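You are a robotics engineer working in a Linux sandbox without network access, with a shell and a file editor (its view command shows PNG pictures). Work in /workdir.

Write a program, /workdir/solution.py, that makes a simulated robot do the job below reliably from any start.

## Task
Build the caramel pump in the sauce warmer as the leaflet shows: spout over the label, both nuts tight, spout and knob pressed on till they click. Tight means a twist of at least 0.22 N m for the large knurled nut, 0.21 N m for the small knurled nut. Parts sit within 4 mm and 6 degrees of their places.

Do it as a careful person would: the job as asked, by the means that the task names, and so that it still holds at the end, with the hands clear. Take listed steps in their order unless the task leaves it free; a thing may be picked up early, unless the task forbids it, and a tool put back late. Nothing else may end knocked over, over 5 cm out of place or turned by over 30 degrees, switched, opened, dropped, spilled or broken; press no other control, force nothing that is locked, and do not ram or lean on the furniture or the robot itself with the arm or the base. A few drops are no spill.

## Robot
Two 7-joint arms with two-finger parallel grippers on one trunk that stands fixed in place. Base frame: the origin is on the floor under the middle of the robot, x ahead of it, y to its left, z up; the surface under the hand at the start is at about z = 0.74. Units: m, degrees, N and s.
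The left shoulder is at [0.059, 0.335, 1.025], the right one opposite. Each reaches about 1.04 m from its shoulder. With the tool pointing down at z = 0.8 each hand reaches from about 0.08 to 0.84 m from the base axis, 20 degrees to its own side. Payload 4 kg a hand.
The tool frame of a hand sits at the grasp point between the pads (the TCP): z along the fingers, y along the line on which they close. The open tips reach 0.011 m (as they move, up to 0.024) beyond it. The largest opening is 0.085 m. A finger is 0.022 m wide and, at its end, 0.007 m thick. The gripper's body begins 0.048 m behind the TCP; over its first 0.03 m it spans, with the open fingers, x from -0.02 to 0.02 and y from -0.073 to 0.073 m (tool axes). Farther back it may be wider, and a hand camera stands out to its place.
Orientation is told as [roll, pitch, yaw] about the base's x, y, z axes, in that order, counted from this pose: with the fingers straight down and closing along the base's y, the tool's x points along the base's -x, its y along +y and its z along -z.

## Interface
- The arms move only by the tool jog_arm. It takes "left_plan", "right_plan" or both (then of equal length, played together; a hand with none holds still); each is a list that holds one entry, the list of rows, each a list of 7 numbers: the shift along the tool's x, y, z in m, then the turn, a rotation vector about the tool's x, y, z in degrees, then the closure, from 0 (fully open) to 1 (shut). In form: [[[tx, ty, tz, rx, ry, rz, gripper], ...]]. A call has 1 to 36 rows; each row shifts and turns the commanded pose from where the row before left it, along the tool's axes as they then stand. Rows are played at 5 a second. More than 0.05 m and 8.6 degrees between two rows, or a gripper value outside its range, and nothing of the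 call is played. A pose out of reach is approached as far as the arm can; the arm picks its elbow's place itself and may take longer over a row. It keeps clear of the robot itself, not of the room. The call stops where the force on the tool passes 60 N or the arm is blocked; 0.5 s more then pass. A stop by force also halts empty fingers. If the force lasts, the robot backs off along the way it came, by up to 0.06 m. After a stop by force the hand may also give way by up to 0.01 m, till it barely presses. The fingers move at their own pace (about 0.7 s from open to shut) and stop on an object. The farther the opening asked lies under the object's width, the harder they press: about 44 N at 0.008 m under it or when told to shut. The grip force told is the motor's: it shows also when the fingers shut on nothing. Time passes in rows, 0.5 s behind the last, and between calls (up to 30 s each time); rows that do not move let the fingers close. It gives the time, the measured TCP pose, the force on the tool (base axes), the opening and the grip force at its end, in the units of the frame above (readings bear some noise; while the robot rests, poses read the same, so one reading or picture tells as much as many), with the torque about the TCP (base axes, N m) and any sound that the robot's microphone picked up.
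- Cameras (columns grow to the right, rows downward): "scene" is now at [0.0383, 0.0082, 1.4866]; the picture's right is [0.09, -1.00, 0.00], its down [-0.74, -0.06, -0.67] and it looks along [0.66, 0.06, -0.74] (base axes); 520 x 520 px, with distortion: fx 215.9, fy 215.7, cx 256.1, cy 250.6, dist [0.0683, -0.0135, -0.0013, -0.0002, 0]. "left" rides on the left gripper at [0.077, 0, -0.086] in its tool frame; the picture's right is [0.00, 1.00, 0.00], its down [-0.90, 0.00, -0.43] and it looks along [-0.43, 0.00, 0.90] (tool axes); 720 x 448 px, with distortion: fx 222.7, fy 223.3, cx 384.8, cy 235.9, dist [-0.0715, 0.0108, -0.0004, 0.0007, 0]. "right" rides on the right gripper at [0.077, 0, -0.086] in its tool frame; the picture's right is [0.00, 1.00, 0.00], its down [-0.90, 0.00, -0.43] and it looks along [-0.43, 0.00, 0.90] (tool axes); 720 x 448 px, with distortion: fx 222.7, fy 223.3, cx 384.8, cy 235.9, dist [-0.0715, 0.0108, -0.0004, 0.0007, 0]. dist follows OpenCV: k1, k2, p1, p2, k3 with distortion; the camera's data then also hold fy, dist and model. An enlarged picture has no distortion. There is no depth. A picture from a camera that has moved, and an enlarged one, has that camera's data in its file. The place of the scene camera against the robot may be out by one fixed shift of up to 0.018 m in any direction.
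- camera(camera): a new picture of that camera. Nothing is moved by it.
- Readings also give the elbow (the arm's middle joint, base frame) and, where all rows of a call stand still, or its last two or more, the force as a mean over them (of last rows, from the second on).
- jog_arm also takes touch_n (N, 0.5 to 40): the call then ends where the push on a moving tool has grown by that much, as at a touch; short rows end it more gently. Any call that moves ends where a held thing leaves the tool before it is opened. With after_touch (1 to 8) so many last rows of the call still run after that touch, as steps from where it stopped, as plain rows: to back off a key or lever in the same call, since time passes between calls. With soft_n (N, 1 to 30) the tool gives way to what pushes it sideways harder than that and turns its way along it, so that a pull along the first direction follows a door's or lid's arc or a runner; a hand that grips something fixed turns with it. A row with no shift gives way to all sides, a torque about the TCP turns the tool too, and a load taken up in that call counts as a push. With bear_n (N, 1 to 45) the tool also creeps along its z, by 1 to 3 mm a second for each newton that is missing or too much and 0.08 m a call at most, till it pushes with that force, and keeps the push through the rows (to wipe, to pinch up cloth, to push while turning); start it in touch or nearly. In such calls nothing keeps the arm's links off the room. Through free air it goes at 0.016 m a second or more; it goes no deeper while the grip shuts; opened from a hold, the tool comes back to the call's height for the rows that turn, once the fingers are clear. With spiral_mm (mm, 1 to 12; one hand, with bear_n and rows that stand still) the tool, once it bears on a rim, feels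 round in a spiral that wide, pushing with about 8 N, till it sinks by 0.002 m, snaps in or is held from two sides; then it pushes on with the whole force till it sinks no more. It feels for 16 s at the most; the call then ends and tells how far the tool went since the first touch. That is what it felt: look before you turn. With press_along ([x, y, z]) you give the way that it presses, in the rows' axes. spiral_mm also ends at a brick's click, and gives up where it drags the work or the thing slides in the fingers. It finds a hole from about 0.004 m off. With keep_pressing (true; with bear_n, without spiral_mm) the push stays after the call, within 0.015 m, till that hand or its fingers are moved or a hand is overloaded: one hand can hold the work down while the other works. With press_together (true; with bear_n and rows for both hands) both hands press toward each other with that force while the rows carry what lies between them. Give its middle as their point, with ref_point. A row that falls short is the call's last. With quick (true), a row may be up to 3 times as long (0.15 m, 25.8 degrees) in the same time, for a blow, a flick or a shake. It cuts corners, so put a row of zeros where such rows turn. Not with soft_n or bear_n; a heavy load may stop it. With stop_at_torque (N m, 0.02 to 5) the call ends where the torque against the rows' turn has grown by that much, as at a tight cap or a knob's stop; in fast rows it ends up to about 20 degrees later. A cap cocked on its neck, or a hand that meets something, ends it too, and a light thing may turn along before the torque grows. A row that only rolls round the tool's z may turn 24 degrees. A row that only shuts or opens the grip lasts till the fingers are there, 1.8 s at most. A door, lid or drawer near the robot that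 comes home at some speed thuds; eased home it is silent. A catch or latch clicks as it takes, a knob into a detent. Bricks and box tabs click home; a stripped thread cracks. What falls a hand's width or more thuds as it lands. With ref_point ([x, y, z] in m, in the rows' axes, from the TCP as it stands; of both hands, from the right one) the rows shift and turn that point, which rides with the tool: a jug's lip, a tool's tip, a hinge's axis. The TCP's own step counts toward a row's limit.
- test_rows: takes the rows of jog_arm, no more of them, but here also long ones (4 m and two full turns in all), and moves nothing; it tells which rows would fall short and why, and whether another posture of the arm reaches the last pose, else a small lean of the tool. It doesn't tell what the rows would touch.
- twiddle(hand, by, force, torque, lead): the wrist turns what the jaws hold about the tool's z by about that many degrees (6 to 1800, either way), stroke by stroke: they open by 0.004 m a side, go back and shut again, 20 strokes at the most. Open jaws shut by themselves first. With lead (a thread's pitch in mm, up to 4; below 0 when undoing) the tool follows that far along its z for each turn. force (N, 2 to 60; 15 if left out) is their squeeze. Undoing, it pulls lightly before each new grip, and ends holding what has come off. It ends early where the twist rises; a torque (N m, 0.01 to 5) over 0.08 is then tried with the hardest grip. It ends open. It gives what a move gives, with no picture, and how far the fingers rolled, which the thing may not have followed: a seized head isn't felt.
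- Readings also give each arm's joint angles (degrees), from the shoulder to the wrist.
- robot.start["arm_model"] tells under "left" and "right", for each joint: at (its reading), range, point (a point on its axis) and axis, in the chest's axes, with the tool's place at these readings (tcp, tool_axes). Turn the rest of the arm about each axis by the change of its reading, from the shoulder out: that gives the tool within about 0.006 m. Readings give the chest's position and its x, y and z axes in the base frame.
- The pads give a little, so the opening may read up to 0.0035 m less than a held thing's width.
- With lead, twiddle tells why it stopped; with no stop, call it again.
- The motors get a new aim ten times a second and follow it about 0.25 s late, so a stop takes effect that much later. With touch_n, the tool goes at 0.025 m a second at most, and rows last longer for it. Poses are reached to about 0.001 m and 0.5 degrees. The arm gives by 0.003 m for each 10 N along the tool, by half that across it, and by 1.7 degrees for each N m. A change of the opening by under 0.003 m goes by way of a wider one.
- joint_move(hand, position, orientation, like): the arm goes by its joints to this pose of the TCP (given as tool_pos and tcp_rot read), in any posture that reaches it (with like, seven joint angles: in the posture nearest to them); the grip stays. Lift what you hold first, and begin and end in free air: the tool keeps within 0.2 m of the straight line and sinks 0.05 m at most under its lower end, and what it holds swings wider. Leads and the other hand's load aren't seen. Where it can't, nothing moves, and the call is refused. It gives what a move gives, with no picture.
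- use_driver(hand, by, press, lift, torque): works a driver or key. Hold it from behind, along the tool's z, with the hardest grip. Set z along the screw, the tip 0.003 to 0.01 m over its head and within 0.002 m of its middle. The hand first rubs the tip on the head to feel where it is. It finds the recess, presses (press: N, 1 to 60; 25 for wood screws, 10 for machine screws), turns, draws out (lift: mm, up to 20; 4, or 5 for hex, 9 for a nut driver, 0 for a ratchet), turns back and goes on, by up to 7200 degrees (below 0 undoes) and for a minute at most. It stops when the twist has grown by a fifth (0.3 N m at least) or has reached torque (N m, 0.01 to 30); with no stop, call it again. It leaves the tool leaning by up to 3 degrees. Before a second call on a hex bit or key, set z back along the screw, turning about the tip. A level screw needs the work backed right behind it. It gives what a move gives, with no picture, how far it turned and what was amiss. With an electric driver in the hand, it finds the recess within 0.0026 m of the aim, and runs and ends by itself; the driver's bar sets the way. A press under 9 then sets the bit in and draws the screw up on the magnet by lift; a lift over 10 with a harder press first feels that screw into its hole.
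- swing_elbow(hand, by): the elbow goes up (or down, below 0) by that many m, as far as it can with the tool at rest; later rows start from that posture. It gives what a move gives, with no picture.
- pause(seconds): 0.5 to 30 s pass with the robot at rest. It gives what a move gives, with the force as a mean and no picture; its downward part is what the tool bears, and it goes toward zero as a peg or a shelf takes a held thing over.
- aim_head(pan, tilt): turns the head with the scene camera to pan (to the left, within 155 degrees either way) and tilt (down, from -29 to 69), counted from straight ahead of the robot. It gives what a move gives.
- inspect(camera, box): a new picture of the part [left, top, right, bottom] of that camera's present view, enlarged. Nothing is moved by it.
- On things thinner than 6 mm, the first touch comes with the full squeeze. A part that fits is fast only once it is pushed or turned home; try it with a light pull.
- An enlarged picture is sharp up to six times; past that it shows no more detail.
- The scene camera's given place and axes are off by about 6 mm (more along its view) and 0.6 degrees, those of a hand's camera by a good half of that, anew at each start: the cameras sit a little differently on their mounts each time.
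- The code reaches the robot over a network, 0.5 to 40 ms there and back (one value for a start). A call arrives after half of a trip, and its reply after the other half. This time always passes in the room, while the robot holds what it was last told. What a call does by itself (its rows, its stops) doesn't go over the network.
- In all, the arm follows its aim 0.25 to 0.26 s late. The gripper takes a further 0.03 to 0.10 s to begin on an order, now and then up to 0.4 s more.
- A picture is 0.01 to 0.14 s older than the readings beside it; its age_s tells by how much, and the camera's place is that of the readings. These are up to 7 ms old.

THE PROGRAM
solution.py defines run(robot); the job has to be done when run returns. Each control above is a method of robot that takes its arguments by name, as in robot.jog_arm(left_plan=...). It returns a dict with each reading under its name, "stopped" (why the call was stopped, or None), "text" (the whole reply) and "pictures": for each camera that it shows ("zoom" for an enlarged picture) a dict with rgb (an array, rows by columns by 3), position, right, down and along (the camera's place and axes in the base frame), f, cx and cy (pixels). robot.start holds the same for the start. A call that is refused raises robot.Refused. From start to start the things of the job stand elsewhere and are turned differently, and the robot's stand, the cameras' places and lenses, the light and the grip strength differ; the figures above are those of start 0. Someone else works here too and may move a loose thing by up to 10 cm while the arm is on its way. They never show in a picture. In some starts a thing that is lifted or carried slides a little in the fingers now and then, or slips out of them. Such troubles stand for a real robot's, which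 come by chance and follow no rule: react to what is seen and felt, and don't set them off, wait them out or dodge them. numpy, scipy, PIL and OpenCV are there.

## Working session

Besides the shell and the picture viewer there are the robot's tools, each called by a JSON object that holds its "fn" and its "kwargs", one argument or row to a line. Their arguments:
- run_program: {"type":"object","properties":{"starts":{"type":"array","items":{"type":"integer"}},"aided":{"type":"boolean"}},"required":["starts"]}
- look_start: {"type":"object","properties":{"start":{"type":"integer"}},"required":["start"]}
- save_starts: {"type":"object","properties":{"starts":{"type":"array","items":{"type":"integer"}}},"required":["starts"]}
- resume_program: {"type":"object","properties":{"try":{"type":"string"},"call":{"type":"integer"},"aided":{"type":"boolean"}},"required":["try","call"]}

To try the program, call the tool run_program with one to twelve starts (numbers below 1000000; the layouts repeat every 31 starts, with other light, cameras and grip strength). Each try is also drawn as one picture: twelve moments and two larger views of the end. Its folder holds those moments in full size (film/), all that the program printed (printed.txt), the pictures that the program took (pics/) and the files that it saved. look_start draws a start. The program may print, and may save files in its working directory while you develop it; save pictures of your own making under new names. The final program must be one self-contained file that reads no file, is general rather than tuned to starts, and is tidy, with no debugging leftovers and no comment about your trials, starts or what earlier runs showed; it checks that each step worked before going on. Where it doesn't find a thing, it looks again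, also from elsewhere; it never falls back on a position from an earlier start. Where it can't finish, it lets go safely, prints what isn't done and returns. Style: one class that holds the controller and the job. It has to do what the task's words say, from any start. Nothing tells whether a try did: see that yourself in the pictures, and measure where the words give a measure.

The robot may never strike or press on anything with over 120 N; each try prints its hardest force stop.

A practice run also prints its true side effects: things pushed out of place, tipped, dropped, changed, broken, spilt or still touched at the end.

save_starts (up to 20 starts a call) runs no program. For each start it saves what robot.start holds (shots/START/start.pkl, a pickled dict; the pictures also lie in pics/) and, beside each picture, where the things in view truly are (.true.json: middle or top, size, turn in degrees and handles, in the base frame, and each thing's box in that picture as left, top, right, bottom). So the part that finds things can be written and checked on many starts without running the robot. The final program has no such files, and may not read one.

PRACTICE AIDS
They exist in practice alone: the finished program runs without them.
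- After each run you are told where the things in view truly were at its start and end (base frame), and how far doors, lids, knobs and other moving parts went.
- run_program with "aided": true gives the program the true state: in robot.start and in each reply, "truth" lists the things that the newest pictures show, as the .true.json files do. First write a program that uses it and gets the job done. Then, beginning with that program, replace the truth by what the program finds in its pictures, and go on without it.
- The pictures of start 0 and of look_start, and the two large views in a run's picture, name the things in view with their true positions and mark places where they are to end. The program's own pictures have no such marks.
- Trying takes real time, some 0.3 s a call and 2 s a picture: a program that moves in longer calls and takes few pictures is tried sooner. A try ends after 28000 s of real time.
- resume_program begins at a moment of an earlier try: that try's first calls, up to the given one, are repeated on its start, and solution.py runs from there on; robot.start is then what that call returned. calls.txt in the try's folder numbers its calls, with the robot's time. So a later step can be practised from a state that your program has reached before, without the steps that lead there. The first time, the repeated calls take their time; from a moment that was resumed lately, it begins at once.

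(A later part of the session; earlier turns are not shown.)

```bash
cd /workdir && cat src/00_head.py src/10_models.py
```

```text
"""Builds the caramel pump in the sauce warmer, in the order of the leaflet.

Every thing has a small model made of boxes and cylinders.  The hand cameras find a thing by
matching its model's edges and colours; a planner then picks a hand and a grasp that suit both
the place where it lies and its seat, by way of the table where it has to be stood up or passed
to the other hand.  Lengths are in metres (the model tables in millimetres), angles in degrees,
and poses are 4 x 4 matrices in the base frame.
"""
from itertools import product
from types import SimpleNamespace

import cv2
import numpy as np
from scipy.ndimage import distance_transform_edt, gaussian_filter1d
from scipy.spatial import ConvexHull
from scipy.spatial.transform import Rotation

MM = 0.001
TABLE = 0.74
X, Y, Z = np.eye(3)
HANDS = ('left', 'right')
SIDE = {'left': 1, 'right': -1}
SHOULDER = np.array([0.06, 0.33, 1.025])
UPPER_ARM, FOREARM, WRIST_TO_TCP = 0.4208, 0.3143, 0.3095
JOINT_LIMITS = np.array([[-100, -30, -1, 9, -130, 15, -150], [75, 115, 1, 135, 130, 112, 150]])
FULL_OPENING = 0.085
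FINGERS_DOWN = np.diag([-1.0, 1.0, -1.0])
MAP_CORNER, MAP_CELLS = np.array([0.1, -0.9]), (1100, 1700)
WORK_AREA = np.array([[0.27, -0.76], [1.03, 0.62]])
SUPPORTS = ('warmer', 'drying board', 'cover', 'well', 'first collar', 'second collar')
BALLS = ('large ball', 'small ball')
PIXELS_PER_METRE = 1500
SURE, LIKELY, FAINT = 0.55, 0.38, 0.15
RELAY_COST = 5


# ---------------------------------------------------------------------------------- geometry

def turn(vector):
    """Rotation matrix (or matrices) of a rotation vector in degrees."""
    return Rotation.from_rotvec(np.radians(vector)).as_matrix()


def angles(matrix):
    """Rotation vector in degrees of a rotation matrix."""
    return np.degrees(Rotation.from_matrix(matrix).as_rotvec())


def frame(origin=(0, 0, 0), rotation=np.eye(3)):
    origin, rotation = np.asarray(origin, float), np.asarray(rotation)
    pose = np.zeros(np.broadcast_shapes(origin.shape[:-1], rotation.shape[:-2]) + (4, 4))
    pose[..., :3, :3], pose[..., :3, 3], pose[..., 3, 3] = rotation, origin, 1
    return pose


def place(pose, points):
    """Points given in the pose's frame, in the frame around it."""
    return points @ np.swapaxes(pose[..., :3, :3], -1, -2) + pose[..., None, :3, 3]


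def shifted(pose, shift):
    return frame(pose[..., :3, 3] + shift, pose[..., :3, :3])


def backed(pose, distance):
    """A tool pose drawn back along its fingers."""
    return shifted(pose, -np.asarray(distance)[..., None] * pose[..., :3, 2])


def norm(vectors):
    return np.sqrt(dot(vectors, vectors))


def unit(vectors):
    return vectors / np.maximum(norm(vectors), 1e-12)[..., None]


def dot(a, b):
    return np.einsum('...i,...i', a, b)


def between(a, b):
    return np.degrees(np.arccos(np.clip(dot(unit(a), unit(b)), -1, 1)))


def swing(a, b):
    """Rotation vector of the shortest turn from direction a to direction b."""
    return unit(np.cross(a, b)) * between(a, b)[..., None]


def wrap(degrees):
    return (degrees + 180) % 360 - 180


def grid(*axes):
    return np.stack(np.meshgrid(*axes, indexing='ij'), -1).reshape(-1, len(axes))


def spread(low, high, step):
    return np.linspace(low, high, int(np.ceil(abs(high - low) / step - 1e-6)) + 1)


# ------------------------------------------------------------------------------------- solids

def box(x, y, z, colour=None):
    """A solid box from its three ranges in mm."""
    limits = np.sort([x, y, z]) * MM
    return SimpleNamespace(shape='box', pose=frame(limits.mean(1)), colour=colour,
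                           half=np.diff(limits)[:, 0] / 2)


def rod(start, end, radius, colour=None):
    """A solid cylinder between two points in mm."""
    start, end = np.array(start) * MM, np.array(end) * MM
    return SimpleNamespace(shape='rod', pose=frame((start + end) / 2, turn(swing(Z, end - start))),
                           half=np.array([radius * MM, radius * MM, norm(end - start) / 2]),
                           colour=colour)


def post(radius, low, high, colour=None, x=0):
    return rod((x, 0, low), (x, 0, high), radius, colour)


def sphere(radius, colour):
    return SimpleNamespace(shape='ball', pose=frame(radius * MM * Z), colour=colour,
                           half=np.full(3, radius * MM))


def tub(outer, inner, floor, height, colour):
    """The four walls and the floor of an open box, from its half sizes in mm."""
    (a, b), (c, d) = outer, inner
    return ([box((-c, c), (-d, d), (0, floor), colour)]
            + [box((s * c, s * a), (-b, b), (0, height), colour) for s in (-1, 1)]
            + [box((-a, a), (s * d, s * b), (0, height), colour) for s in (-1, 1)])


def moved(solids, pose):
    return [SimpleNamespace(**{**vars(solid), 'pose': pose @ solid.pose}) for solid in solids]


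def surface(solid, step):
    """Points on a solid's surface, about a step apart."""
    a, b, c = solid.half
    if solid.shape == 'box':
        points = grid(spread(-a, a, step), spread(-b, b, step), spread(-c, c, step))
        points = points[(np.abs(points) > solid.half - 1e-9).any(1)]
    else:
        rings = [(a, z) for z in spread(-c, c, step)]
        rings += [(r, z) for r in spread(0, a, step)[:-1] for z in (-c, c)]
        if solid.shape == 'ball':
            rings = [(a * np.sin(t), a * np.cos(t)) for t in spread(0, np.pi, 0.8)]
        points = np.array([(r * np.cos(t), r * np.sin(t), z) for r, z in rings
                           for t in spread(0, 2 * np.pi, min(0.53, step / max(r, 1e-6)))[1:]])
    return place(solid.pose, points)


def distance_to(solids, points):
    """How far each point is from the nearest solid; zero inside."""
    nearest = np.full(points.shape[:-1], np.inf)
    for solid in solids:
        local = np.abs((points - solid.pose[:3, 3]) @ solid.pose[:3, :3])
        if solid.shape == 'box':
            apart = norm(np.maximum(local - solid.half, 0))
        elif solid.shape == 'rod':
            apart = np.hypot(np.maximum(norm(local[..., :2]) - solid.half[0], 0),
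                             np.maximum(local[..., 2] - solid.half[2], 0))
        else:
            apart = np.maximum(norm(local) - solid.half[0], 0)
        nearest = np.minimum(nearest, apart)
    return nearest


def first_hit(solids, eyes, points, shrink=0.0):
    """Which solid each ray from an eye through a point meets first (-1 for none), and where:
    0 at the eye, 1 at the point."""
    which, where = np.full(points.shape[:-1], -1), np.full(points.shape[:-1], np.inf)
    for index, solid in enumerate(solids):
        half = solid.half - shrink
        if half.min() <= 0:
            continue
        start = (eyes - solid.pose[:3, 3]) @ solid.pose[:3, :3] / half
        ray = (points - eyes) @ solid.pose[:3, :3] / half + 1e-12
        curved = {'box': 0, 'rod': 2, 'ball': 3}[solid.shape]
        enter, leave = 0.0, np.inf
        for axis in range(curved, 3):
            middle, reach = -start[..., axis] / ray[..., axis], np.abs(1 / ray[..., axis])
            enter, leave = np.maximum(enter, middle - reach), np.minimum(leave, middle + reach)
        if curved:
            start, ray = start[..., :curved], ray[..., :curved]
            middle = -dot(start, ray) / dot(ray, ray)
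            reach = np.sqrt(np.maximum(middle ** 2 - (dot(start, start) - 1) / dot(ray, ray), 0))
            enter, leave = np.maximum(enter, middle - reach), np.minimum(leave, middle + reach)
        hit = (enter < leave) & (enter < where)
        which, where = np.where(hit, index, which), np.where(hit, enter, where)
    return which, where


def fingertip(opening):
    """How far the fingertips reach beyond the TCP at this opening."""
    return -0.0325 + np.sqrt(0.0571 ** 2 - (opening / 2 - 0.0055) ** 2)


def finger_solids(opening):
    half, tip = opening / 2 / MM, fingertip(opening) / MM
    return [box((-x, x), (s * (half + inner), s * (half + outer)), (tip - back, tip - front))
            for s in (-1, 1) for x, inner, outer, front, back in
            ((11, 0, 7.5, 0, 38), (8, 7, 14, 8, 38), (14, 0, 22, 37, 46), (14, 0, 32, 44, 56), (18, 0, 40, 56, 70))]


HAND_SOLIDS = [box((-20, 20), (-66, 66), (-95, -50)), post(44, -150, -70), post(47, -350, -150),
               box((40, 97), (-18, 18), (-125, -78)), box((20, 80), (-46, 46), (-185, -130)),
               box((-55, -30), (-22, 22), (-120, -80))]
CAMERA_MOUNT = frame((0.077, 0, -0.086), turn(-25.5 * Y) @ turn(90 * Z))


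# ------------------------------------------------------------------------------------- models
# An edge is a row of points, each with its direction and, for the flank of a round thing, the
# radius by which the outline stands off.

def line(start, end, radius=0):
    start, end = np.array(start, float), np.array(end, float)
    count = int(np.clip(norm(end - start) / 2.5, 2, 20))
    points = start + (np.arange(count)[:, None] + 0.5) / count * (end - start)
    return np.c_[points * MM, np.tile([*unit(end - start), radius * MM], (count, 1))]


def flanks(start, end, radius):
    return np.vstack([line(start, end, radius), line(end, start, radius)])


def ring(radius, z, x=0, y=0):
    around = spread(0, 2 * np.pi, max(0.16, 2 / radius))[1:]
    out = np.c_[np.cos(around), np.sin(around), 0 * around]
    return np.c_[(radius * out + [x, y, z]) * MM, np.cross(Z, out), 0 * around]


def drum(radius, low, high, x=0):
    return np.vstack([ring(radius, low, x), ring(radius, high, x),
                      flanks((x, 0, low), (x, 0, high), radius)])


def border(a, b, z, corner=2):
    """The four sides of a level rectangle, without its corners."""
    return np.vstack([line((s * a, s * (corner - b), z), (s * a, s * (b - corner), z)) for s in (1, -1)]
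                     + [line((s * (a - corner), s * b, z), (s * (corner - a), s * b, z)) for s in (1, -1)])


def globe(radius, z):
    edge = ring(radius, z)
    edge[:, :2], edge[:, 6] = 0, radius * MM
    return edge


def site(centre, width, depths, closing=Y, offsets=(0,), cost=0, hold='firm'):
    """A place for the pads, in mm: how far the fingertips may pass it (best first), the line
    along which they close, and how far off their middle it may lie.  Only a firm hold puts a part
    in; a makeshift one, or a light pinch with the very tips, serves to get it out of a corner."""
    return SimpleNamespace(centre=np.array(centre) * MM, width=width * MM, depths=depths,
                           closing=closing, offsets=offsets, cost=cost, hold=hold,
                           opening=(width + (4 if hold == 'pinch' else 8)) * MM)


def model(name, solids, edges, anchor, rests=((0, 0, 0),), symmetry=1, two_ended=False, sites=()):
    """A thing: its solids and edges, a point with a telling colour (and another when it lies), the
    turns in which it can rest, how many turns about z leave it the same, and where to take it."""
    points = np.vstack([surface(solid, max(0.005, solid.half.max() / 10)) for solid in solids])
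    size, centre = np.ptp(points, axis=0).max(), (points.min(0) + points.max(0)) / 2
    chance = np.random.default_rng(0)
    inner = [place(solid.pose, solid.half * chance.uniform(-0.55, 0.55, (90 // len(solids), 3)))
             for solid in solids]
    outer = points[chance.integers(len(points), size=120)]
    outer = outer + unit(chance.normal(size=outer.shape)) * (0.004 + size / 25)
    rests = [frame([*-(rotation @ anchor[0])[:2] * MM, -(points @ rotation[2]).min()], rotation)
             for rotation in turn(rests)]
    turns = frame(rotation=turn(np.arange(symmetry)[:, None] * 360 / symmetry * Z))
    if two_ended:
        turns = np.vstack([turns, turns @ frame(2 * centre, turn(180 * Y))])
    return SimpleNamespace(
        name=name, solids=solids, edges=np.vstack(edges), points=points, size=size, centre=centre,
        hulls=[surface(solid, 1) for solid in solids], probes=np.vstack([*inner, outer]),
        anchor=np.array(anchor[0]) * MM, anchor_colours=anchor[1:], rests=rests, symmetry=symmetry,
        turns=turns, sites=sites, sketches=None, choices=None, pose=None, last_seen=None, leads=[],
        dropped=False, may_lie=name in ('spout', 'plunger', 'spring'),
        enough=LIKELY if name in ('spout', 'plunger', 'spring', *BALLS) else SURE)


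ROUND = 24
ANY_WAY_UP = ((0, 0, 0), (0, 90, 0), (0, 180, 0))
ASIDE = (0, -5, 5)


def nut(name, radius, bore, thread):
    return model(name, [post(radius, 0, 18, 'steel'), post(bore, 17, 18.1), post(thread, -0.1, 1)],
                 [ring(radius - 1, 18), ring(bore, 18), ring(radius - 1, 0), ring(thread, 0),
                  flanks((0, 0, 1), (0, 0, 17), radius)],
                 ((0, 0, 9), 'steel'), ANY_WAY_UP, ROUND,
                 sites=[site((0, 0, 9), 2 * radius - 1, (7, 5, 3, 1), offsets=ASIDE)])


def ball(name, radius):
    return model(name, [sphere(radius, 'shiny')], [globe(0.95 * radius, radius)],
                 ((0, 0, radius), 'shiny'), symmetry=ROUND,
                 sites=[site((0, 0, radius), 2 * radius, (radius - 2, 3.5, 2.5), offsets=ASIDE)]
                 + [site((0, 0, radius), 2 * radius, depths, turn(slope * X) @ Y, ASIDE, 3, 'pinch')
                    for slope, depths in ((0, (2.5,)), (10, (2.5,)), (19, (1.5,)))])


def collar(name):
    return model(name, [post(12, 0, 12, 'yellow'), post(6.75, -0.1, 12.1)],
                 [drum(12, 0, 12), ring(6.75, 0), ring(6.75, 12)],
                 ((0, 0, 6), 'yellow'), ANY_WAY_UP[:2], ROUND, True,
                 [site((0, 0, 6), 24, (4, 2.5, 1), offsets=ASIDE)])


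def leaflet():
    lean = frame((-0.0955, 0, 0), turn(28 * Y))
    sheet = [box((0, 3), (-210, 210), (z, z + 30), 'other') for z in range(0, 300, 30)]
    rim = np.vstack([line((0, -210, z), (0, 210, z)) for z in (0, 300)]
                    + [line((0, y, 0), (0, y, 300)) for y in (-210, 210)])
    return model('leaflet', moved(sheet, lean)
                 + [box((-96, 96), (-210, 210), (0, 3), 'other'), box((40, 80), (-150, 150), (3, 230))],
                 [np.c_[place(lean, rim[:, :3]), rim[:, 3:6] @ lean[:3, :3].T, rim[:, 6]],
                  border(96, 210, 2.4)], ((0, 0, 0), 'other'))


def catalogue():
    """All things on the table, the ones that are easiest to tell first."""
    cups = ((-110, 7.5, 4.9, 22), (-60, 6, 3.3, 22), (-5, 8, 8, 26), (50, 16.5, 13, 19), (110, 10, 6.9, 26))
    bends = ((0, 0, 23), (0, 0, 56.2), (-73.4, 0, 56.2), (-84.4, 0, 37.7))
    return [
        leaflet(),
        model('warmer',
              tub((100, 65), (66.5, 29.5), 12, 80, 'steel')
              + [box((-11, 11), (s * 65, s * 87), (0, 8), 'steel') for s in (-1, 1)]
              + [rod((0, y, 8), (0, y, 10.5), 4.5) for y in (-77, 77)],
              [border(99.4, 62.9, 80, 12), border(68, 31, 80, 6), *(ring(4.3, 10.5, 0, y) for y in (-77, 77))],
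              ((83, 0, 80), 'steel')),
        model('drying board',
              [box((-135, 135), (-35, 35), (0, 8), 'white')]
              + [post(radius, 8, top, x=x) for x, radius, _, top in cups],
              [border(135.5, 35.5, 6.5)] + [ring(r, top, x) for x, *radii, top in cups for r in set(radii)],
              ((-32, 0, 8), 'white')),
        model('well', tub((65, 28), (62.8, 25.8), 4, 94, 'cream'),
              [border(65, 28, 94, 6), border(62.8, 25.8, 94, 6), border(65, 28, 0, 6)]
              + [line((x, y, 4), (x, y, 90)) for x in (-64, 64) for y in (-27, 27)],
              ((0, 0, 47), 'cream'), ((0, 0, 0), (90, 0, 0), (0, 90, 0), (180, 0, 0)), 2,
              sites=[site((0, 0, 84), 56, (12, 8, 3)), site((0, 0, 12), 56, (8,), cost=1),
                     *(site((45, 0, z), 56, (10,), cost=3) for z in (15, 47, 80)),
                     site((63.9, 0, 86), 2.2, (10, 5), X, cost=6)]),
        model('cover',
              [box((-65, 65), (-28, 28), (0, 10), 'black'), post(17.4, -0.1, 10.1, x=28),
               post(11.5, -0.1, 10.1, x=-36)],
              [border(65, 28, 10), border(65, 28, 0), ring(17.4, 10, 28), ring(11.5, 10, -36)],
              ((-7, 0, 5), 'black'),
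              sites=[site((x, 0, 5), 56, (3.5, 2, 0), cost=cost) for x, cost in ((-8, 0), (-14, 1), (4, 1))]),
        model('body',
              [box((-61, 61), (-24, 24), (0, 10), 'steel'),
               post(15.5, 10, 113, 'mirror', 28), post(20, 87, 91, x=28), post(17, 91, 110, x=28),
               post(9.7, 10, 113, 'mirror', -36), post(14.5, 87, 91, x=-36), post(11, 91, 110, x=-36)],
              [border(61, 24, 10, 7), border(61, 24, 0, 7), ring(15.5, 113, 28), ring(13.7, 113, 28),
               ring(9.7, 113, -36), ring(8.3, 113, -36), flanks((28, 0, 12), (28, 0, 86), 15.5),
               flanks((-36, 0, 12), (-36, 0, 86), 9.7)],
              ((-6, 0, 5), 'steel'), ((0, 0, 0), (93, 0, 0), (-93, 0, 0)),
              sites=[site((28, 0, 104), 33.5, (8, 5, 2), X), site((28, 0, 55), 31, (10, 5), X, cost=2)]),
        model('knob', [post(19, 0, 24, 'brown'), post(5, -0.1, 1)],
              [ring(19, 19), ring(18.7, 1), ring(5, 0), ring(4.5, 0), flanks((0, 0, 2), (0, 0, 19), 18.8)],
              ((0, 0, 12), 'brown'), ANY_WAY_UP, ROUND,
              sites=[site((0, 0, 12), 37.5, (9, 6, 3), offsets=ASIDE)]),
        collar('first collar'),
        collar('second collar'),
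        model('spout',
              [post(7, 0, 20, 'steel'), post(7.3, 4.5, 7.5, 'red'), post(10.5, 20, 23)]
              + [rod(a, b, 6.4, 'steel') for a, b in zip(bends, bends[1:])],
              [ring(7.6, 4), ring(7.6, 7.3), ring(10.8, 19.8), ring(10.8, 23.2), ring(4.5, 0),
               flanks((0, 0, 8), (0, 0, 19), 7.5), flanks((0, 0, 25), (0, 0, 46), 6.4),
               flanks((-11, 0, 56.2), (-66, 0, 56.2), 6.4), flanks((-77, 0, 50.1), bends[3], 6.4)],
              ((0, 0, 6), 'red'), ((97, 0, 0), (-97, 0, 0)),
              sites=[site((x, 0, 56.2), 12.8, (5, 4, 3), turn(slope * X) @ Z, ASIDE, cost)
                     for x, cost in ((-26, 0), (-38, 2), (-52, 5)) for slope in (-7, 0, 7)]
              + [site(centre, width, (4, 2), turn(slant * Y) @ turn(slope * Z) @ X, ASIDE, 5, 'makeshift')
                 for centre, width, slant in (((0, 0, 7), 14.6, 0), ((-82, 0, 41.7), 12.8, 30.7))
                 for slope in (-10, 0, 10)]),
        model('plunger',
              [post(12.5, 0, 12, 'white'), post(12.7, 4, 8, 'red'), post(5, 12, 76, 'mirror'),
               post(3.8, 76, 88, 'mirror')],
              [drum(12.5, 0, 12), ring(12.6, 4), ring(12.6, 8), ring(3.8, 88),
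               flanks((0, 0, 14), (0, 0, 75), 5), flanks((0, 0, 77), (0, 0, 87), 3.8)],
              ((0, 0, 6), 'steel', 'red'), ((0, 0, 0), (0, 96.5, 0)), ROUND,
              sites=[site((0, 0, 66), 10, (12, 6, 3.5, 2), offsets=ASIDE),
                     site((0, 0, 46), 10, (6, 4, 2), offsets=ASIDE, cost=1),
                     site((0, 0, 6), 25, (4, 1), offsets=ASIDE, cost=2),
                     site((0, 0, 82), 7.6, (3, 1.5), offsets=ASIDE, cost=4),
                     site((9, 0, 6), 12, (1.5,), Z, ASIDE, 4, 'makeshift')]),
        nut('large nut', 22, 6.25, 17),
        nut('small nut', 15.5, 8.15, 11),
        model('spring', [post(12, 0, 55, 'shiny'), post(8, -0.1, 55.1)],
              [drum(11.7, 0.5, 54.5), ring(9.7, 0.5), ring(9.7, 54.5)],
              ((0, 0, 27.5), 'shiny'), ANY_WAY_UP[:2], ROUND, True,
              [site((0, 0, 44), 24, (9, 5, 2), offsets=ASIDE), site((0, 0, 27.5), 55, (8, 4), Z, cost=4)]),
        ball('large ball', 9),
        ball('small ball', 6.5),
    ]


def step(part, base, offset, entry, release, seat, pressed=False):
    return SimpleNamespace(part=part, base=base, offset=offset * MM, entry=TABLE + entry * MM,
                           release=TABLE + release * MM, seat=TABLE + seat * MM, pressed=pressed)


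# The leaflet: each part, what it goes on and how far along that, and the heights of its foot
# over the table where it enters, where it is let go and where it ends.
STEPS = [step('well', 'warmer', 0, 80, 12, 12), step('body', 'well', 0, 106, 16, 16),
         step('small ball', 'body', -36, 129, 129, 25), step('large ball', 'body', 28, 129, 129, 26),
         step('spring', 'body', 28, 129, 101, 46), step('plunger', 'body', 28, 129, 101, 101),
         step('cover', 'body', 0, 129, 120, 107),
         step('small nut', 'body', -36, 129, 124, 124), step('large nut', 'body', 28, 129, 124, 124),
         step('spout', 'small nut', 0, 135, 115, 115, pressed=True),
         step('first collar', 'plunger', 0, 189, 172, 135),
         step('second collar', 'plunger', 0, 189, 172, 147),
         step('knob', 'plunger', 0, 189, 178, 178, pressed=True)]
OVER_THE_ROD = ('cover', 'large nut')
# Parts that end deep in a tube: how far from the axis they glint, the tube's bore, and the least
# brightness of the glint against the tube's wall.
GLINTS = {'small ball': (1.5, 8.3, 0.35), 'large ball': (1.5, 13.7, 0.45), 'spring': (10.6, 13.7, 1.15)}
NUT_TIGHT, NUT_TORQUE, NUT_PITCH = TABLE + 117 * MM, 0.3, 2.4
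TILTS = np.r_[-165:-60:15, -60:60:10, 60:181:15]


def grasps(thing):
    """All tool poses in a thing's frame that take it by a site without touching it elsewhere,
    with the site, the cost and the length of the straight approach of each."""
    found = []
    for spot in thing.sites:
        ahead = unit(np.cross(spot.closing, X if abs(spot.closing[0]) < 0.5 else Y))
        sides = (1,) if thing.symmetry == ROUND else (1, -1)
        side, tilt, rank, offset = grid(sides, TILTS, range(len(spot.depths)), spot.offsets).T
        closing = side[:, None] * spot.closing
        along = turn(tilt[:, None] * spot.closing) @ ahead
        axes = np.stack([np.cross(closing, along), closing, along], -1)
        short = fingertip(spot.width) - np.array(spot.depths)[rank] * MM
        poses = frame(spot.centre - along * short[:, None] + axes[..., 0] * offset[:, None] * MM, axes)
        points = place(np.linalg.inv(poses), thing.points)
        hand = finger_solids(spot.opening) + HAND_SOLIDS
        clear = distance_to(hand, points).min(1) > 0.3 * (spot.opening - spot.width)
        clear &= distance_to(finger_solids(spot.width + 2 * MM), points).min(1) > 0
        nearest = np.where(norm(points[..., :2]) < 0.035, points[..., 2], 1).min(1)
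        approach = np.clip(fingertip(spot.width) - nearest + 0.012, 0.03, 0.07)
        cost = spot.cost + 0.5 * rank + 0.1 * np.abs(offset)
        found += [SimpleNamespace(pose=poses[i], site=spot, cost=cost[i], approach=approach[i])
                  for i in np.flatnonzero(clear)]
    return found


# Colours as logarithms of red over green, blue over green and brightness, once the table is
# brought to its usual blue: the middle and the spread of each, and the same in a glare.
COLOURS = {'table': ((-0.26, 0.28, 0), (0.19, 0.19, 9)), 'steel': ((0, 0, 0), (0.17, 0.17, 9)),
           'white': ((0, 0, 0.7), (0.14, 0.14, 0.55)), 'black': ((0, 0, -0.7), (0.18, 0.18, 0.7)),
           'cream': ((0.08, -0.22, 0), (0.12, 0.15, 9)), 'yellow': ((0.15, -1.0, 0), (0.25, 0.6, 9)),
           'brown': ((0.43, -0.3, 0), (0.25, 0.33, 9)), 'red': ((0.8, -0.35, 0), (0.5, 0.5, 9)),
           'mirror': ((-0.08, 0.08, 0), (0.25, 0.25, 9))}
BLEACHED = {'yellow': ((0.03, -0.42, 0.5), (0.17, 0.32, 0.35)), 'cream': ((0, -0.05, 0.6), (0.12, 0.15, 0.35))}
CHANNELS = [*COLOURS, 'other', 'shiny']
EDGE, DIRECTIONS = len(CHANNELS), 8
SIGHT_LINES = unit(np.array([p for p in grid(*[range(-3, 4)] * 3) if np.abs(p).max() == 3], float))


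def likeness(shades, middle, width):
    return 1 / (1 + norm((shades - np.float32(middle)) / np.float32(width)) ** 6)


def outline(thing, eyes):
    """A thing's edge points as seen from each eye in its own frame, and which of them show."""
    centres, tangents, radii = np.split(thing.edges, [3, 6], axis=1)
    points = centres + radii * unit(np.cross(tangents, eyes[:, None] - centres))
    return points, first_hit(thing.solids, eyes[:, None], points, 0.7 * MM)[1] > 1


def templates(thing, eyes):
    """What each eye in a thing's frame should see: points, the direction of the edge at each
    (if it is one), and the channel that should answer there, with the hidden ones (-1) last."""
    points, shown = outline(thing, eyes)
    tangents = np.broadcast_to(thing.edges[:, 3:6], points.shape)
    shown &= norm(np.cross(tangents, unit(points - eyes[:, None]))) > 0.25
    probes = np.broadcast_to(thing.probes, (len(eyes), *thing.probes.shape))
    colours = np.array([CHANNELS.index(s.colour) if s.colour else -1 for s in thing.solids] + [0])
    met = colours[first_hit(thing.solids, eyes[:, None], probes)[0]]
    met[(first_hit(thing.solids, eyes[:, None], probes, -2 * MM)[0] >= 0) & (met == 0)] = -1
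    channels = np.hstack([np.where(shown, EDGE, -1), met])
    order = np.argsort((channels < 0) + np.arange(channels.shape[1]) * 0.618 % 1)
    rows = np.arange(len(eyes))[:, None]
    return (np.float32(np.hstack([points, probes]))[rows, order],
            np.float32(np.hstack([tangents, 0 * probes]))[rows, order], channels[rows, order])
```

```bash
cd /workdir && cat src/20_motion.py src/30_seeing.py
```

```text
class PumpBuilder:
    """The controller of the two arms and the job that they do."""

    def __init__(self, robot):
        self.robot = robot
        self.readings = robot.start
        self.aim = {hand: self.pose(hand) for hand in HANDS}
        self.opening = dict.fromkeys(HANDS, FULL_OPENING)
        self.lens = {hand: robot.start['pictures'][hand] for hand in HANDS}
        self.mount_error = {hand: np.eye(4) for hand in HANDS}
        self.hand_points = np.vstack([surface(solid, 0.016) for solid in HAND_SOLIDS])
        self.cast = {}
        self.table_sides = None
        self.things = {thing.name: thing for thing in catalogue()}
        self.built = []
        self.failed_grasps = []
        self.held = None
        self.active = None
        self.snapped = False

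    # ------------------------------------------------------------------------------ moving

    def call(self, control, **arguments):
        reply = getattr(self.robot, control)(**arguments)
        if 'left_tool_pos' in reply:
            self.readings = reply
        self.snapped |= any(sound in str(reply.get('heard')) for sound in ('snap', 'click'))
        return reply

    def pose(self, hand):
        rotation = Rotation.from_euler('xyz', self.readings[f'{hand}_tcp_rot'], degrees=True)
        return frame(self.readings[f'{hand}_tool_pos'], rotation.as_matrix() @ FINGERS_DOWN)

    def gap(self, hand):
        return self.readings[f'{hand}_opening']

    def follow(self, hand, poses, step=0.04, still=0, **options):
        """Move straight from pose to pose; True if the hand got to the last one."""
        closure = float(np.clip(1 - self.opening[hand] / FULL_OPENING, 0, 1))
        rows, last = [], self.aim[hand]
        for pose in poses:
            shift, spin = pose[:3, 3] - last[:3, 3], angles(last[:3, :3].T @ pose[:3, :3])
            count = max(1, int(np.ceil(max(norm(shift) / step, norm(spin) / 8) - 1e-6)))
            for i in range(count):
                axes = last[:3, :3] @ turn(spin * i / count)
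                rows.append([*(shift @ axes / count).tolist(), *(spin / count).tolist(), closure])
            last = pose
        rows += [[0.0] * 6 + [closure]] * still
        for first in range(0, len(rows), 36):
            reply = self.call('jog_arm', **{f'{hand}_plan': [rows[first:first + 36]]}, **options)
            upset = self.dropped(hand) or reply['stopped'] or any('out of reach' in key for key in reply)
            if upset:
                break
        now = self.pose(hand)
        arrived = (not upset and norm(now[:3, 3] - last[:3, 3]) < 0.009
                   and norm(angles(now[:3, :3].T @ last[:3, :3])) < 2.5)
        self.aim[hand] = last if arrived and 'bear_n' not in options else now
        return arrived

    def dropped(self, hand):
        """Whether the held thing has just left the fingers; its place is then unknown."""
        thing = self.held
        if not thing or (self.gap(hand) > thing.least_gap and 'left the tool' not in str(self.readings['stopped'])):
            return False
        print(f'The {thing.name} slipped out of the fingers.')
        thing.last_seen = place(self.pose(hand) @ thing.grip, thing.centre[None])[0]
        thing.pose = self.held = None
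        thing.dropped = thing.may_lie = True
        return True

    def settle(self, hand, goal, tolerance=0.0006):
        """Go slowly to a near pose, and correct until the hand is that close across z."""
        for _ in range(7):
            if not self.follow(hand, [goal], step=0.008, still=1):
                return False
            now = self.pose(hand)
            error, spin = now[:3, 3] - goal[:3, 3], angles(now[:3, :3] @ goal[:3, :3].T)
            if norm(error[:2]) < tolerance and abs(error[2]) < 0.0012 and norm(spin) < 0.5:
                break
            self.aim[hand] = frame(goal[:3, 3] + 0.4 * error, turn(0.7 * spin) @ goal[:3, :3])
        return True

    def set_fingers(self, hand, opening):
        self.opening[hand] = opening
        self.follow(hand, [self.aim[hand]])

    def joints(self, hand, poses):
        """Joint angles that reach these poses with the elbow up, and whether the arm can."""
        mirror = np.array([1, SIDE[hand], 1])
        along, across = poses[..., :3, 2] * mirror, poses[..., :3, 1] * mirror * SIDE[hand]
        reach = poses[..., :3, 3] * mirror - WRIST_TO_TCP * along - SHOULDER
        azimuth = np.arctan2(reach[..., 1], reach[..., 0])
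        cosine = (dot(reach, reach) - UPPER_ARM ** 2 - FOREARM ** 2) / (2 * UPPER_ARM * FOREARM)
        elbow = np.arccos(np.clip(cosine, -1, 1))
        shoulder = (np.arctan2(norm(reach[..., :2]), reach[..., 2])
                    - np.arctan2(FOREARM * np.sin(elbow), UPPER_ARM + FOREARM * np.cos(elbow)))
        out = np.stack([np.cos(azimuth), np.sin(azimuth), 0 * azimuth], -1)
        slope = (shoulder + elbow)[..., None]
        forearm = np.sin(slope) * out + np.cos(slope) * Z
        hinge, bend = np.cross(Z, out), unit(np.cross(forearm, along))
        twist = np.arctan2(dot(np.cross(hinge, bend), forearm), dot(hinge, bend))
        roll = np.arctan2(dot(np.cross(bend, -across), along), dot(bend, -across))
        joints = np.degrees(np.stack([-azimuth, shoulder, 0 * elbow, elbow, twist,
                                      np.radians(between(forearm, along)), roll], -1))
        within = ((joints > JOINT_LIMITS[0]) & (joints < JOINT_LIMITS[1])).all(-1)
        return joints, within & (norm(poses[..., :2, 3]) > 0.28)

    def height_map(self, margin, without=()):
        """The top of whatever stands within the margin of each millimetre of the table."""
        tops = []
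        for thing in self.things.values():
            if thing.pose is not None and thing is not self.held and thing.name not in without:
                for points in thing.hulls:
                    points = place(thing.pose, points)
                    tops.append((points[:, 2].max(), (points[:, 1::-1] - MAP_CORNER[::-1]) / MM))
        heights = np.full(MAP_CELLS, TABLE, np.float32)
        for top, outline in sorted(tops, key=lambda item: item[0]):
            outline = cv2.convexHull(np.round(outline).astype(np.int32))
            cv2.fillConvexPoly(heights, outline, float(top))
            cv2.polylines(heights, [outline], True, float(top), 2 * round(margin / MM) + 1)
        return heights

    @staticmethod
    def clearance(heights, points):
        """How far each set of points stays above a height map, or above each of several."""
        cells = np.rint((points[..., :2] - MAP_CORNER) / MM).astype(int)
        cells = np.clip(cells, 0, np.array(MAP_CELLS) - 1)
        return (points[..., 2] - heights[..., cells[..., 0], cells[..., 1]]).min(-1)

    @staticmethod
    def finger_points(opening):
        return np.vstack([surface(solid, 0.008) for solid in finger_solids(opening)])

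    def route(self, hand, goal):
        """Poses from the hand's aim to the goal that pass over everything, or None."""
        start = self.aim[hand]
        points = [self.hand_points, self.finger_points(self.gap(hand))]
        if self.held:
            points.append(place(self.held.grip, self.held.points))
        points, heights = np.vstack(points), self.height_map(0.012)
        a, b = start[:3, 3], goal[:3, 3]
        lean = swing(start[:3, 2], goal[:3, 2])
        twist = angles((turn(lean) @ start[:3, :3]).T @ goal[:3, :3])[2]
        roll = self.joints(hand, start)[0][6]
        roll += 360 * round((self.readings[f'{hand}_joint angles'][6] - roll) / 360)
        rolled = self.joints(hand, goal)[0][6] - roll
        twist += 360 * round((SIDE[hand] * rolled - twist) / 360)
        inward = unit((SHOULDER * [1, SIDE[hand], 1] - (a + b) / 2) * [1, 1, 0])
        aside = unit(np.cross(Z, b - a))
        floor = min(a[2], b[2]) if self.held else max(min(a[2], b[2]), TABLE + 0.15)
        best = None
        detours = 0 * Z, 0.08 * inward, -0.1 * inward, 0.2 * inward, 0.12 * aside, -0.12 * aside
        for detour, pace in product(detours, (0, 0.9, -0.9)):
            length = norm((b - a)[:2]) + 1.5 * norm(detour)
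            count = int(max(length / 0.03, (abs(twist) + norm(lean)) / 7.5)) + 1
            share = np.linspace(0, 1, 3 * count + 1)[:, None]
            leaned = share + pace * share * (1 - share)
            poses = frame(a + share * (b - a) + np.sin(np.pi * share) * detour,
                          turn(leaned * lean) @ start[:3, :3] @ turn(share * twist * Z))
            needed = poses[:, 2, 3] + 0.015 - self.clearance(heights, place(poses, points))
            needed = np.array([needed[max(0, 3 * i - 2):3 * i + 3].max() for i in range(count + 1)])
            needed[[0, -1]] = np.maximum(needed[[0, -1]], [a[2], b[2]])
            poses = poses[::3]
            apart = norm(poses[:, None, :2, 3] - poses[None, :, :2, 3])
            needed = (needed - 1.2 * apart).max(1)
            for rank, lowest in enumerate((floor, max(a[2], b[2]), min(floor, TABLE + 0.1), TABLE)):
                poses[:, 2, 3] = np.maximum(needed, lowest)
                joints = self.joints(hand, poses)[0]
                if joints[:, 3].min() > 5 and joints[:, 5].max() < 116:
                    awkward = np.maximum(JOINT_LIMITS[0] - joints, joints - JOINT_LIMITS[1]).clip(0).max()
                    climb = max(0, needed.max() - max(a[2], b[2], floor))
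                    cost = 1.5 * norm(detour) + 0.01 * abs(pace) + 0.02 * (rank + awkward) + 2 * climb
                    if best is None or cost < best[0]:
                        best = cost, [*poses.copy(), goal]
            if best and best[0] < 0.05 + 1.5 * norm(detour):
                break

    def travel(self, hand, goal):
        """Take a hand to a pose in free air, with the other arm out of the way."""
        if self.active not in (None, hand):
            self.park(self.active)
        if not self.held and self.readings[f'{hand}_joint angles'][5] < -5:
            self.park(hand, afresh=True)
        self.active = hand
        for _ in range(2):
            path = self.route(hand, goal)
            if path is None:
                return False
            if self.follow(hand, path, step=0.03 if self.held else 0.045, still=1):
                return True
            if self.readings['stopped']:
                return False
        return False

    def park(self, hand, afresh=False):
        """Draw an arm back to its own side, and give it its usual posture again."""
        rest = frame((0.33, 0.56 * SIDE[hand], 1.08), turn(180 * Z) @ FINGERS_DOWN)
        self.active = None
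        if afresh or not self.travel(hand, rest):
            self.follow(hand, [shifted(self.aim[hand], max(0, 1.08 - self.aim[hand][2, 3]) * Z)])
            self.call('joint_move', hand=hand, position=rest[:3, 3].tolist(),
                      orientation=[0, 0, 180], like=self.joints(hand, rest)[0].tolist())
            self.aim[hand] = self.pose(hand)
        self.active = None

    # ------------------------------------------------------------------------------ seeing

    def snap(self, hand, points, margin=0.03):
        """An enlarged picture of these points from where the hand is."""
        lens = self.lens[hand]
        rays = place(np.linalg.inv(self.pose(hand) @ CAMERA_MOUNT), points)
        flat = np.clip(rays[:, :2] / np.maximum(rays[:, 2:], 0.01), -1.5, 1.5)
        square = dot(flat, flat)[:, None]
        pixels = flat * (1 + lens['dist'][0] * square + lens['dist'][1] * square ** 2) * lens['f']
        pixels += [lens['cx'], lens['cy']]
        distance, limits = norm(rays.mean(0)), np.array(lens['rgb'].shape[1::-1])
        half = np.clip(np.ptp(pixels, axis=0) / 2 + margin / distance * lens['f'], [64, 40], limits / 2)
        middle = np.clip((pixels.min(0) + pixels.max(0)) / 2, half, limits - half)
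        area = np.r_[middle - half, middle + half].astype(int).tolist()
        return self.view(hand, self.call('inspect', camera=hand, box=area)['pictures']['zoom'], distance)

    def view(self, hand, picture, distance):
        """A picture with its camera, and a copy at the scale at which things are searched for."""
        axes = Rotation.from_matrix(np.transpose([picture[key] for key in ('right', 'down', 'along')]))
        sharp = np.ascontiguousarray(picture['rgb'])
        zoom = max(1, picture['f'] / distance / PIXELS_PER_METRE)
        return SimpleNamespace(
            hand=hand, mount=frame(picture['position'], axes.as_matrix()), sharp=sharp, zoom=zoom,
            rgb=cv2.resize(sharp, None, fx=1 / zoom, fy=1 / zoom, interpolation=cv2.INTER_AREA),
            focal=picture['f'] / zoom, centre=(np.array([picture['cx'], picture['cy']]) + 0.5) / zoom - 0.5,
            own=moved(finger_solids(self.gap(hand)) + HAND_SOLIDS[:1], self.pose(hand)),
            scale=picture['f'] / zoom / distance, maps=None, explained=set())

    def camera(self, view):
        return view.mount @ self.mount_error[view.hand]

    def project(self, view, points):
        """Pixels of points in the base frame, and whether they lie in the picture."""
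        camera = self.camera(view)
        rays = (points - camera[:3, 3]) @ camera[:3, :3]
        pixels = view.focal * rays[..., :2] / np.maximum(rays[..., 2:], 0.01) + view.centre
        return pixels, ((pixels > 3) & (pixels < np.array(view.rgb.shape[1::-1]) - 4)).all(-1)

    @staticmethod
    def shades(rgb):
        logs = np.log(cv2.GaussianBlur(rgb.astype(np.float32), (0, 0), 0.8) + 6)
        return logs @ np.float32([[1, 0, 1 / 3], [-1, -1, 1 / 3], [0, 1, 1 / 3]])

    def balance(self, hand, views):
        """Learn a camera's colour cast from the table, which fills most of these views."""
        shades = np.vstack([self.shades(view.rgb[::6, ::6]).reshape(-1, 3) for view in views])
        blue = shades[:, 1] - shades[:, 0]
        self.cast[hand] = np.float32(np.median(shades[blue > np.median(blue)], 0) - COLOURS['table'][0])

    def find_table(self, views):
        spots = np.c_[grid(*(np.arange(low, high, 0.01) for low, high in WORK_AREA.T))]
        spots, blue = np.c_[spots, np.full(len(spots), TABLE)], np.zeros(len(spots), bool)
        for view in views:
            pixels, inside = self.project(view, spots)
            wide = cv2.erode(self.maps(view)[0], np.ones((25, 25)))
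            blue[inside] |= wide[tuple(pixels[inside, ::-1].astype(int).T)] > 150
        self.table_sides = ConvexHull(spots[blue, :2]).equations

    def inside_table(self, spots):
        """How far these spots are from the nearest edge of the table."""
        return 0.01 - (spots[:, :2] @ self.table_sides[:, :2].T + self.table_sides[:, 2]).max(1)

    def maps(self, view):
        """For each pixel, 0 to 200: how well it fits each colour and each direction of an edge."""
        if view.maps is None:
            shades = self.shades(view.rgb) - self.cast[view.hand]
            fits = [np.maximum(likeness(shades, *usual), likeness(shades, *BLEACHED[name]) if name in BLEACHED else 0)
< truncated lines 276-286 >
...0.5 + (even * np.cos(double) + odd * np.sin(double)) / (2 * power + 0.002)
                     for double in np.arange(DIRECTIONS, dtype=np.float32) * 2 * np.pi / DIRECTIONS]
            view.maps = (200 * np.clip(fits, 0, 1)).astype(np.uint8)
        return view.maps

    def others(self, thing):
        return [other for other in self.things.values() if other is not thing and other.pose is not None]

    def obstacles(self, thing):
        return [solid for other in self.others(thing) for solid in moved(other.solids, other.pose)]

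    def cover(self, view, hulls):
        """The part of a view that these convex things take up."""
        covered = np.zeros(view.rgb.shape[:2], np.uint8)
        for hull in hulls:
            pixels = np.clip(self.project(view, hull)[0], -9999, 9999)
            cv2.fillConvexPoly(covered, cv2.convexHull(pixels.astype(np.int32)), 1)
        return covered

    def explain(self, view, wanted):
        """Make what is known to be in a view count as background, and wipe out its edges."""
        known = {other.name for other in self.others(wanted)} | {'fingers'}
        if not view.explained <= known:
            view.maps, view.explained = None, set()
        maps = self.maps(view)
        for name in known - view.explained:
            thing = self.things.get(name)
            hulls = [surface(solid, 1) for solid in (moved(thing.solids, thing.pose) if thing else view.own[:-1])]
            covered = cv2.dilate(self.cover(view, hulls), np.ones((7, 7)))
            traced = covered.copy()
            if name in SUPPORTS and covered.any():
                tops = self.cover(view, [hull[hull[:, 2] > hull[:, 2].max() - 2 * MM] for hull in hulls])
                traced &= 1 - cv2.dilate(tops, np.ones((11, 11)))
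                points, tangents = self.visible_edges(thing, thing.pose, view)
                reach = tangents * max(0.002, thing.size / 40)
                for ends in self.project(view, np.stack([points - reach, points + reach], 1))[0].astype(int):
                    cv2.line(traced, *ends.tolist(), 1, 3)
            maps[0, covered > 0] = 200
            maps[EDGE:, traced > 0] = 100
            maps[CHANNELS.index('shiny'), traced > 0] //= 2
        view.explained = known

    def unhidden(self, thing, view, points):
        """Which points lie in the picture and behind neither the fingers nor another thing."""
        eye, middle = self.camera(view)[:3, 3], points.reshape(-1, 3).mean(0)
        solids = list(view.own)
        for other in self.others(thing):
            offset, sight = place(other.pose, other.centre[None])[0] - eye, unit(middle - eye)
            if norm(offset - dot(offset, sight) * sight) < 0.7 * (other.size + thing.size):
                solids += moved(other.solids, other.pose)
        return self.project(view, points)[1] & (first_hit(solids, eye, points, 0.4 * MM)[1] > 1)

    def visible_edges(self, thing, pose, view):
        if not self.project(view, place(pose, thing.edges[:, :3]))[1].any():
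            return np.zeros((2, 0, 3))
        points, shown = outline(thing, place(np.linalg.inv(pose), self.camera(view)[None, :3, 3]))
        points, tangents = place(pose, points[0]), thing.edges[:, 3:6] @ pose[:3, :3].T
        shown = shown[0] & self.unhidden(thing, view, points)
        shown &= norm(np.cross(tangents, unit(points - self.camera(view)[:3, 3]))) > 0.25
        return points[shown], tangents[shown]

    def rate(self, thing, poses, views, samples=None):
        """How well a thing's edges and colours at each pose agree with the views, from 0 to 1;
        roughly, if only so many samples are to be used."""
        if thing.sketches is None:
            thing.sketches = [part[:, :150] for part in templates(thing, thing.centre + 0.35 * SIGHT_LINES)]
        tallies, best = np.zeros((2, 3, len(poses))), np.zeros(len(poses))
        centres = place(poses, thing.centre[None])[:, 0]
        for view in views:
            camera, (pixels, _) = self.camera(view), self.project(view, centres)
            reach = 0.4 * thing.size * view.focal / norm(centres - camera[:3, 3])
            half = np.array(view.rgb.shape[1::-1]) / 2
            chosen = np.flatnonzero((np.abs(pixels - half) < half + reach[:, None]).all(1))
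            if not len(chosen):
                continue
            local = np.float32(np.linalg.inv(camera) @ poses[chosen])
            eyes = -np.einsum('ni,nij->nj', local[:, :3, 3], local[:, :3, :3])
            if samples:
                sight = ((eyes - thing.centre) @ SIGHT_LINES.T).argmax(1)
                points, tangents, channels = (part[sight, :samples] for part in thing.sketches)
            else:
                points, tangents, channels = templates(thing, eyes)
            x, y, z = np.swapaxes(local[:, :3, :3] @ np.swapaxes(points, 1, 2) + local[:, :3, 3:], 0, 1)
            dx, dy, dz = np.swapaxes(local[:, :3, :3] @ np.swapaxes(tangents, 1, 2), 0, 1)
            bearing = np.rint(np.arctan2(dy - dz * y / z, dx - dz * x / z) * (DIRECTIONS / np.pi)).astype(int)
            u = (view.focal * x / z + float(view.centre[0] + 0.5)).astype(int)
            v = (view.focal * y / z + float(view.centre[1] + 0.5)).astype(int)
            inside = (u > 0) & (u < 2 * half[0]) & (v > 0) & (v < 2 * half[1])
            if not samples:
                inside &= self.unhidden(thing, view, place(poses[chosen], points))
            kinds = np.float32([channels == EDGE, (channels > 0) & (channels < EDGE), channels == 0])
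            layers = channels + (channels == EDGE) * (bearing % DIRECTIONS)
            answers = np.float32(self.maps(view)[layers, v * inside, u * inside] * inside) / 200
            tally = np.array([dot(kinds, answers), dot(kinds, np.float32(inside))]) / np.maximum(kinds.sum(2), 1)
            tallies[..., chosen] += tally
            best[chosen] = np.maximum(best[chosen], self.merit(tally) * (tally[1, 0] > 0.8))
        return np.maximum(self.merit(tallies), best) if samples else self.merit(tallies)

    @staticmethod
    def merit(tally):
        edges, colour, around = tally[0] / np.maximum(tally[1], 1e-6)
        seen = np.minimum(1, tally[1, 0] / 0.5)
        return seen * (0.2 + 0.8 * np.maximum(2 * edges - 1, 0)) * colour * (0.4 + 0.6 * around)

    def edge_offsets(self, view, pixels, normals, reach):
        """How far along its normal the nearest strong edge is from each pixel, and how strong."""
        pixels, reach = (pixels + 0.5) * view.zoom - 0.5, reach * view.zoom
        steps = np.arange(-int(2 * reach), int(2 * reach) + 1) / 2
        across = normals[:, None, None] * steps[:, None, None]
        along = (normals[:, ::-1] * [1, -1])[:, None, None] * np.arange(-2, 3)[:, None] * 1.3 * view.zoom
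        where = np.float32(pixels[:, None, None] + across + along).reshape(len(pixels), -1, 2)
        profile = cv2.remap(view.sharp, where, None, cv2.INTER_LINEAR, borderMode=cv2.BORDER_REPLICATE)
        profile = np.log(profile.reshape(len(pixels), len(steps), -1, 3).mean(2) + 20)
        slope = norm(gaussian_filter1d(profile, 1.6, axis=1, order=1, mode='nearest')) * 2
        before, peak, after = slope[:, :-2], slope[:, 1:-1], slope[:, 2:]
        merit = (peak >= before) * (peak > after) * peak * np.exp(-1.2 * (steps[1:-1] / reach) ** 2)
        pick = np.arange(len(pixels)), merit.argmax(1)
        shift = (before - after)[pick] / np.minimum(2 * (before - 2 * peak + after)[pick], -1e-9)
        offset = steps[1:-1][pick[1]] + np.clip(shift, -1, 1) / 2
        return offset / view.zoom, merit[pick] / (merit[pick] + 0.03)

    def fit(self, thing, pose, views, play, reach=2 * MM, pivot=None, calibrate=False):
        """Draw a thing's edges onto those in the views.  The play says how far it may shift (mm)
        and turn (degrees): a row of six, or of six for each of several ways."""
        play = np.diag(play) if np.ndim(play) == 1 else np.array(play)
        play = play * np.repeat([MM, np.pi / 180], 3)
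        pivot, gone = place(pose, (thing.centre if pivot is None else pivot)[None])[0], np.zeros(len(play) + 6)
        hand, start, start_error = views[0].hand, pose, self.mount_error[views[0].hand]
        mount_play = calibrate * np.repeat([3 * MM, 0.008], 3)
        for share in (1, 1, 0.6, 0.6, 0.4, 0.4):
            rows, offsets, weights = [np.eye(len(gone))], [-gone], [np.ones(len(gone))]
            for view in views:
                points, tangents = self.visible_edges(thing, pose, view)
                if len(points) < 4:
                    continue
                camera, pixels = self.camera(view), self.project(view, points)[0]
                normals = unit(self.project(view, points + 1e-4 * tangents)[0] - pixels)[:, ::-1] * [1, -1]
                depth = (points - camera[:3, 3]) @ camera[:3, 2]
                window = max(2.5 / view.zoom, share * reach * view.focal / depth.mean())
                offset, strength = self.edge_offsets(view, pixels, normals, window)
                pull = np.c_[normals * view.focal, -dot(normals, pixels - view.centre)] / depth[:, None]
                rays, push = (points - camera[:3, 3]) @ camera[:3, :3], pull @ camera[:3, :3].T
                rows.append(np.c_[np.c_[push, np.cross(points - pivot, push)] @ play.T,
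                                  -np.c_[pull, np.cross(rays, pull)] * mount_play])
                offsets.append(offset)
                noise = 0.7 / view.zoom + 0.5 * MM * view.focal / depth.mean()
                weights.append(strength / (1 + (2.5 * offset / window) ** 2) / noise ** 2)
            root = np.sqrt(np.concatenate(weights))
            gone += np.linalg.lstsq(np.vstack(rows) * root[:, None], np.concatenate(offsets) * root, rcond=None)[0]
            motion, error = gone[:-6] @ play, gone[-6:] * mount_play
            pose = frame(pivot + motion[:3], turn(np.degrees(motion[3:]))) @ frame(-pivot) @ start
            self.mount_error[hand] = start_error @ frame(error[:3], turn(np.degrees(error[3:])))
        return pose

    @staticmethod
    def resting_play(pose):
        return (5, 5, 0.1, 0.1, 0.1, 5) if abs(pose[2, 2]) > 0.999 else (5, 5, 0.3, 0.7, 0.7, 5)

    @staticmethod
    def hint(view, thing, colour):
        """The pixels that have a thing's telling colour and some edge near them."""
        span = np.ones((2 * int(min(0.25 * thing.size, 0.03) * view.scale) + 1,) * 2)
        coloured = cv2.dilate(view.maps[CHANNELS.index(colour)], span if thing.size < 0.05 else np.ones((5, 5)))
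        return (coloured > 110) & (cv2.dilate(view.maps[EDGE:].max(0), span) > 150)

    def search(self, thing, views, rests=None, near=None):
        """Leads on where a thing may be, on the table or on other things, best first."""
        step = max(2 * MM, thing.size / 22)
        low, high = WORK_AREA if near is None else (near[:2] - 0.14, near[:2] + 0.14)
        spots = grid(np.arange(low[0], high[0], step), np.arange(low[1], high[1], step))
        heights = self.height_map(0, [thing.name])
        spots = np.c_[spots, -self.clearance(heights, np.c_[spots, 0 * spots[:, 0]][:, None])]
        spots = spots[(spots[:, 2] < TABLE + 0.125) & (self.inside_table(spots) > 0.015)]
        for view in views:
            self.explain(view, thing)
        found = []
        for rest in thing.rests if rests is None else rests:
            upright, hinted = abs(rest[2, 2]) > 0.99, np.zeros(len(spots), bool)
            for view in views:
                hint = self.hint(view, thing, thing.anchor_colours[0 if upright else -1])
                pixels, inside = self.project(view, spots + place(rest, thing.anchor[None]))
                hinted[inside] |= hint[tuple(pixels[inside, ::-1].astype(int).T)]
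            sweep = 360 / (thing.symmetry if upright else 1)
            yaws = np.arange(0, sweep, 360 if sweep < 20 else 8)
            yaws = yaws[np.abs(wrap(yaws)) < 90] if thing.name in ('warmer', 'leaflet') else yaws
            trials = np.c_[np.repeat(spots[hinted], len(yaws), 0), np.tile(yaws, hinted.sum())]
            if not len(trials):
                continue
            nudges = grid(*[(-1, 0, 1)] * 2, [0], (-1, 0, 1) if len(yaws) > 1 else [0]) * [step, step, 0, 8]
            poses = frame(trials[:, :3], turn(trials[:, 3:] * Z)) @ rest
            ratings = [self.rate(thing, poses[i:i + 4000], views, 32) for i in range(0, len(poses), 4000)]
            trials = trials[np.argsort(-np.concatenate(ratings))[:2500]]
            for scale, keep in ((0.5, 24), (0.25, 12), (0.12, 8), (0, 5)):
                poses = frame(trials[:, :3], turn(trials[:, 3:] * Z)) @ rest
                ratings, kept = self.rate(thing, poses, views, 150), []
                while len(kept) < keep and ratings.max() > 0:
                    kept.append(ratings.argmax())
                    apart = np.abs(trials - trials[kept[-1]])
                    ratings[(norm(apart[:, :2]) < 1.5 * step) & (np.abs(wrap(apart[:, 3])) < 13)] = 0
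                if not kept:
                    break
                trials = (trials[kept, None] + scale * nudges).reshape(-1, 4)
            for pose in poses[kept]:
                pose = self.fit(thing, pose, views, self.resting_play(pose), step)
                found.append(self.lead(thing, pose, views))
        return sorted(found, key=lambda lead: -lead.worth)

    def lead(self, thing, pose, views):
        """A pose with its rating, and its worth against the thing's other poses: more if it
        accounts for more edges, less if it is perched high up."""
        inner = place(pose, (thing.points[::5] + thing.centre) / 2)
        taken = distance_to(self.obstacles(thing), inner)
        rating = self.rate(thing, pose[None], views)[0] * (1 - 0.8 * np.mean(taken == 0))
        edges = outline(thing, thing.centre + 0.3 * pose[None, 2, :3])[1].sum()
        perched = place(pose, thing.points)[:, 2].min() > TABLE + 0.015
        return SimpleNamespace(pose=pose, rating=rating, worth=rating * edges ** 0.4 * (0.6 if perched else 1))

    def leaning(self, thing, pose, views):
        """The best pose near this one in which a thing leans on whatever is under it."""
        heights, chance = self.height_map(0, [thing.name]), np.random.default_rng(0)
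        poses = pose[None]
        for scale in (1, 0.6, 0.35, 0.2):
            poses = poses[chance.integers(len(poses), size=700)]
            centres = place(poses, thing.centre[None])[:, 0]
            shifts, leans = chance.normal(0, scale, (2, len(poses), 3))
            poses = (frame(centres + shifts * (0.003 + thing.size / 20), turn(leans * [13, 13, 6]))
                     @ frame(-centres) @ poses)
            poses = shifted(poses, -self.clearance(heights, place(poses, thing.points))[:, None] * Z)
            poses = poses[np.argsort(-self.rate(thing, poses, views, 150))[:10]]
        leads = [self.lead(thing, self.fit(thing, pose, views, (2, 2, 1.5, 3, 3, 3)), views) for pose in poses[:3]]
        return max(leads, key=lambda lead: lead.rating)
```

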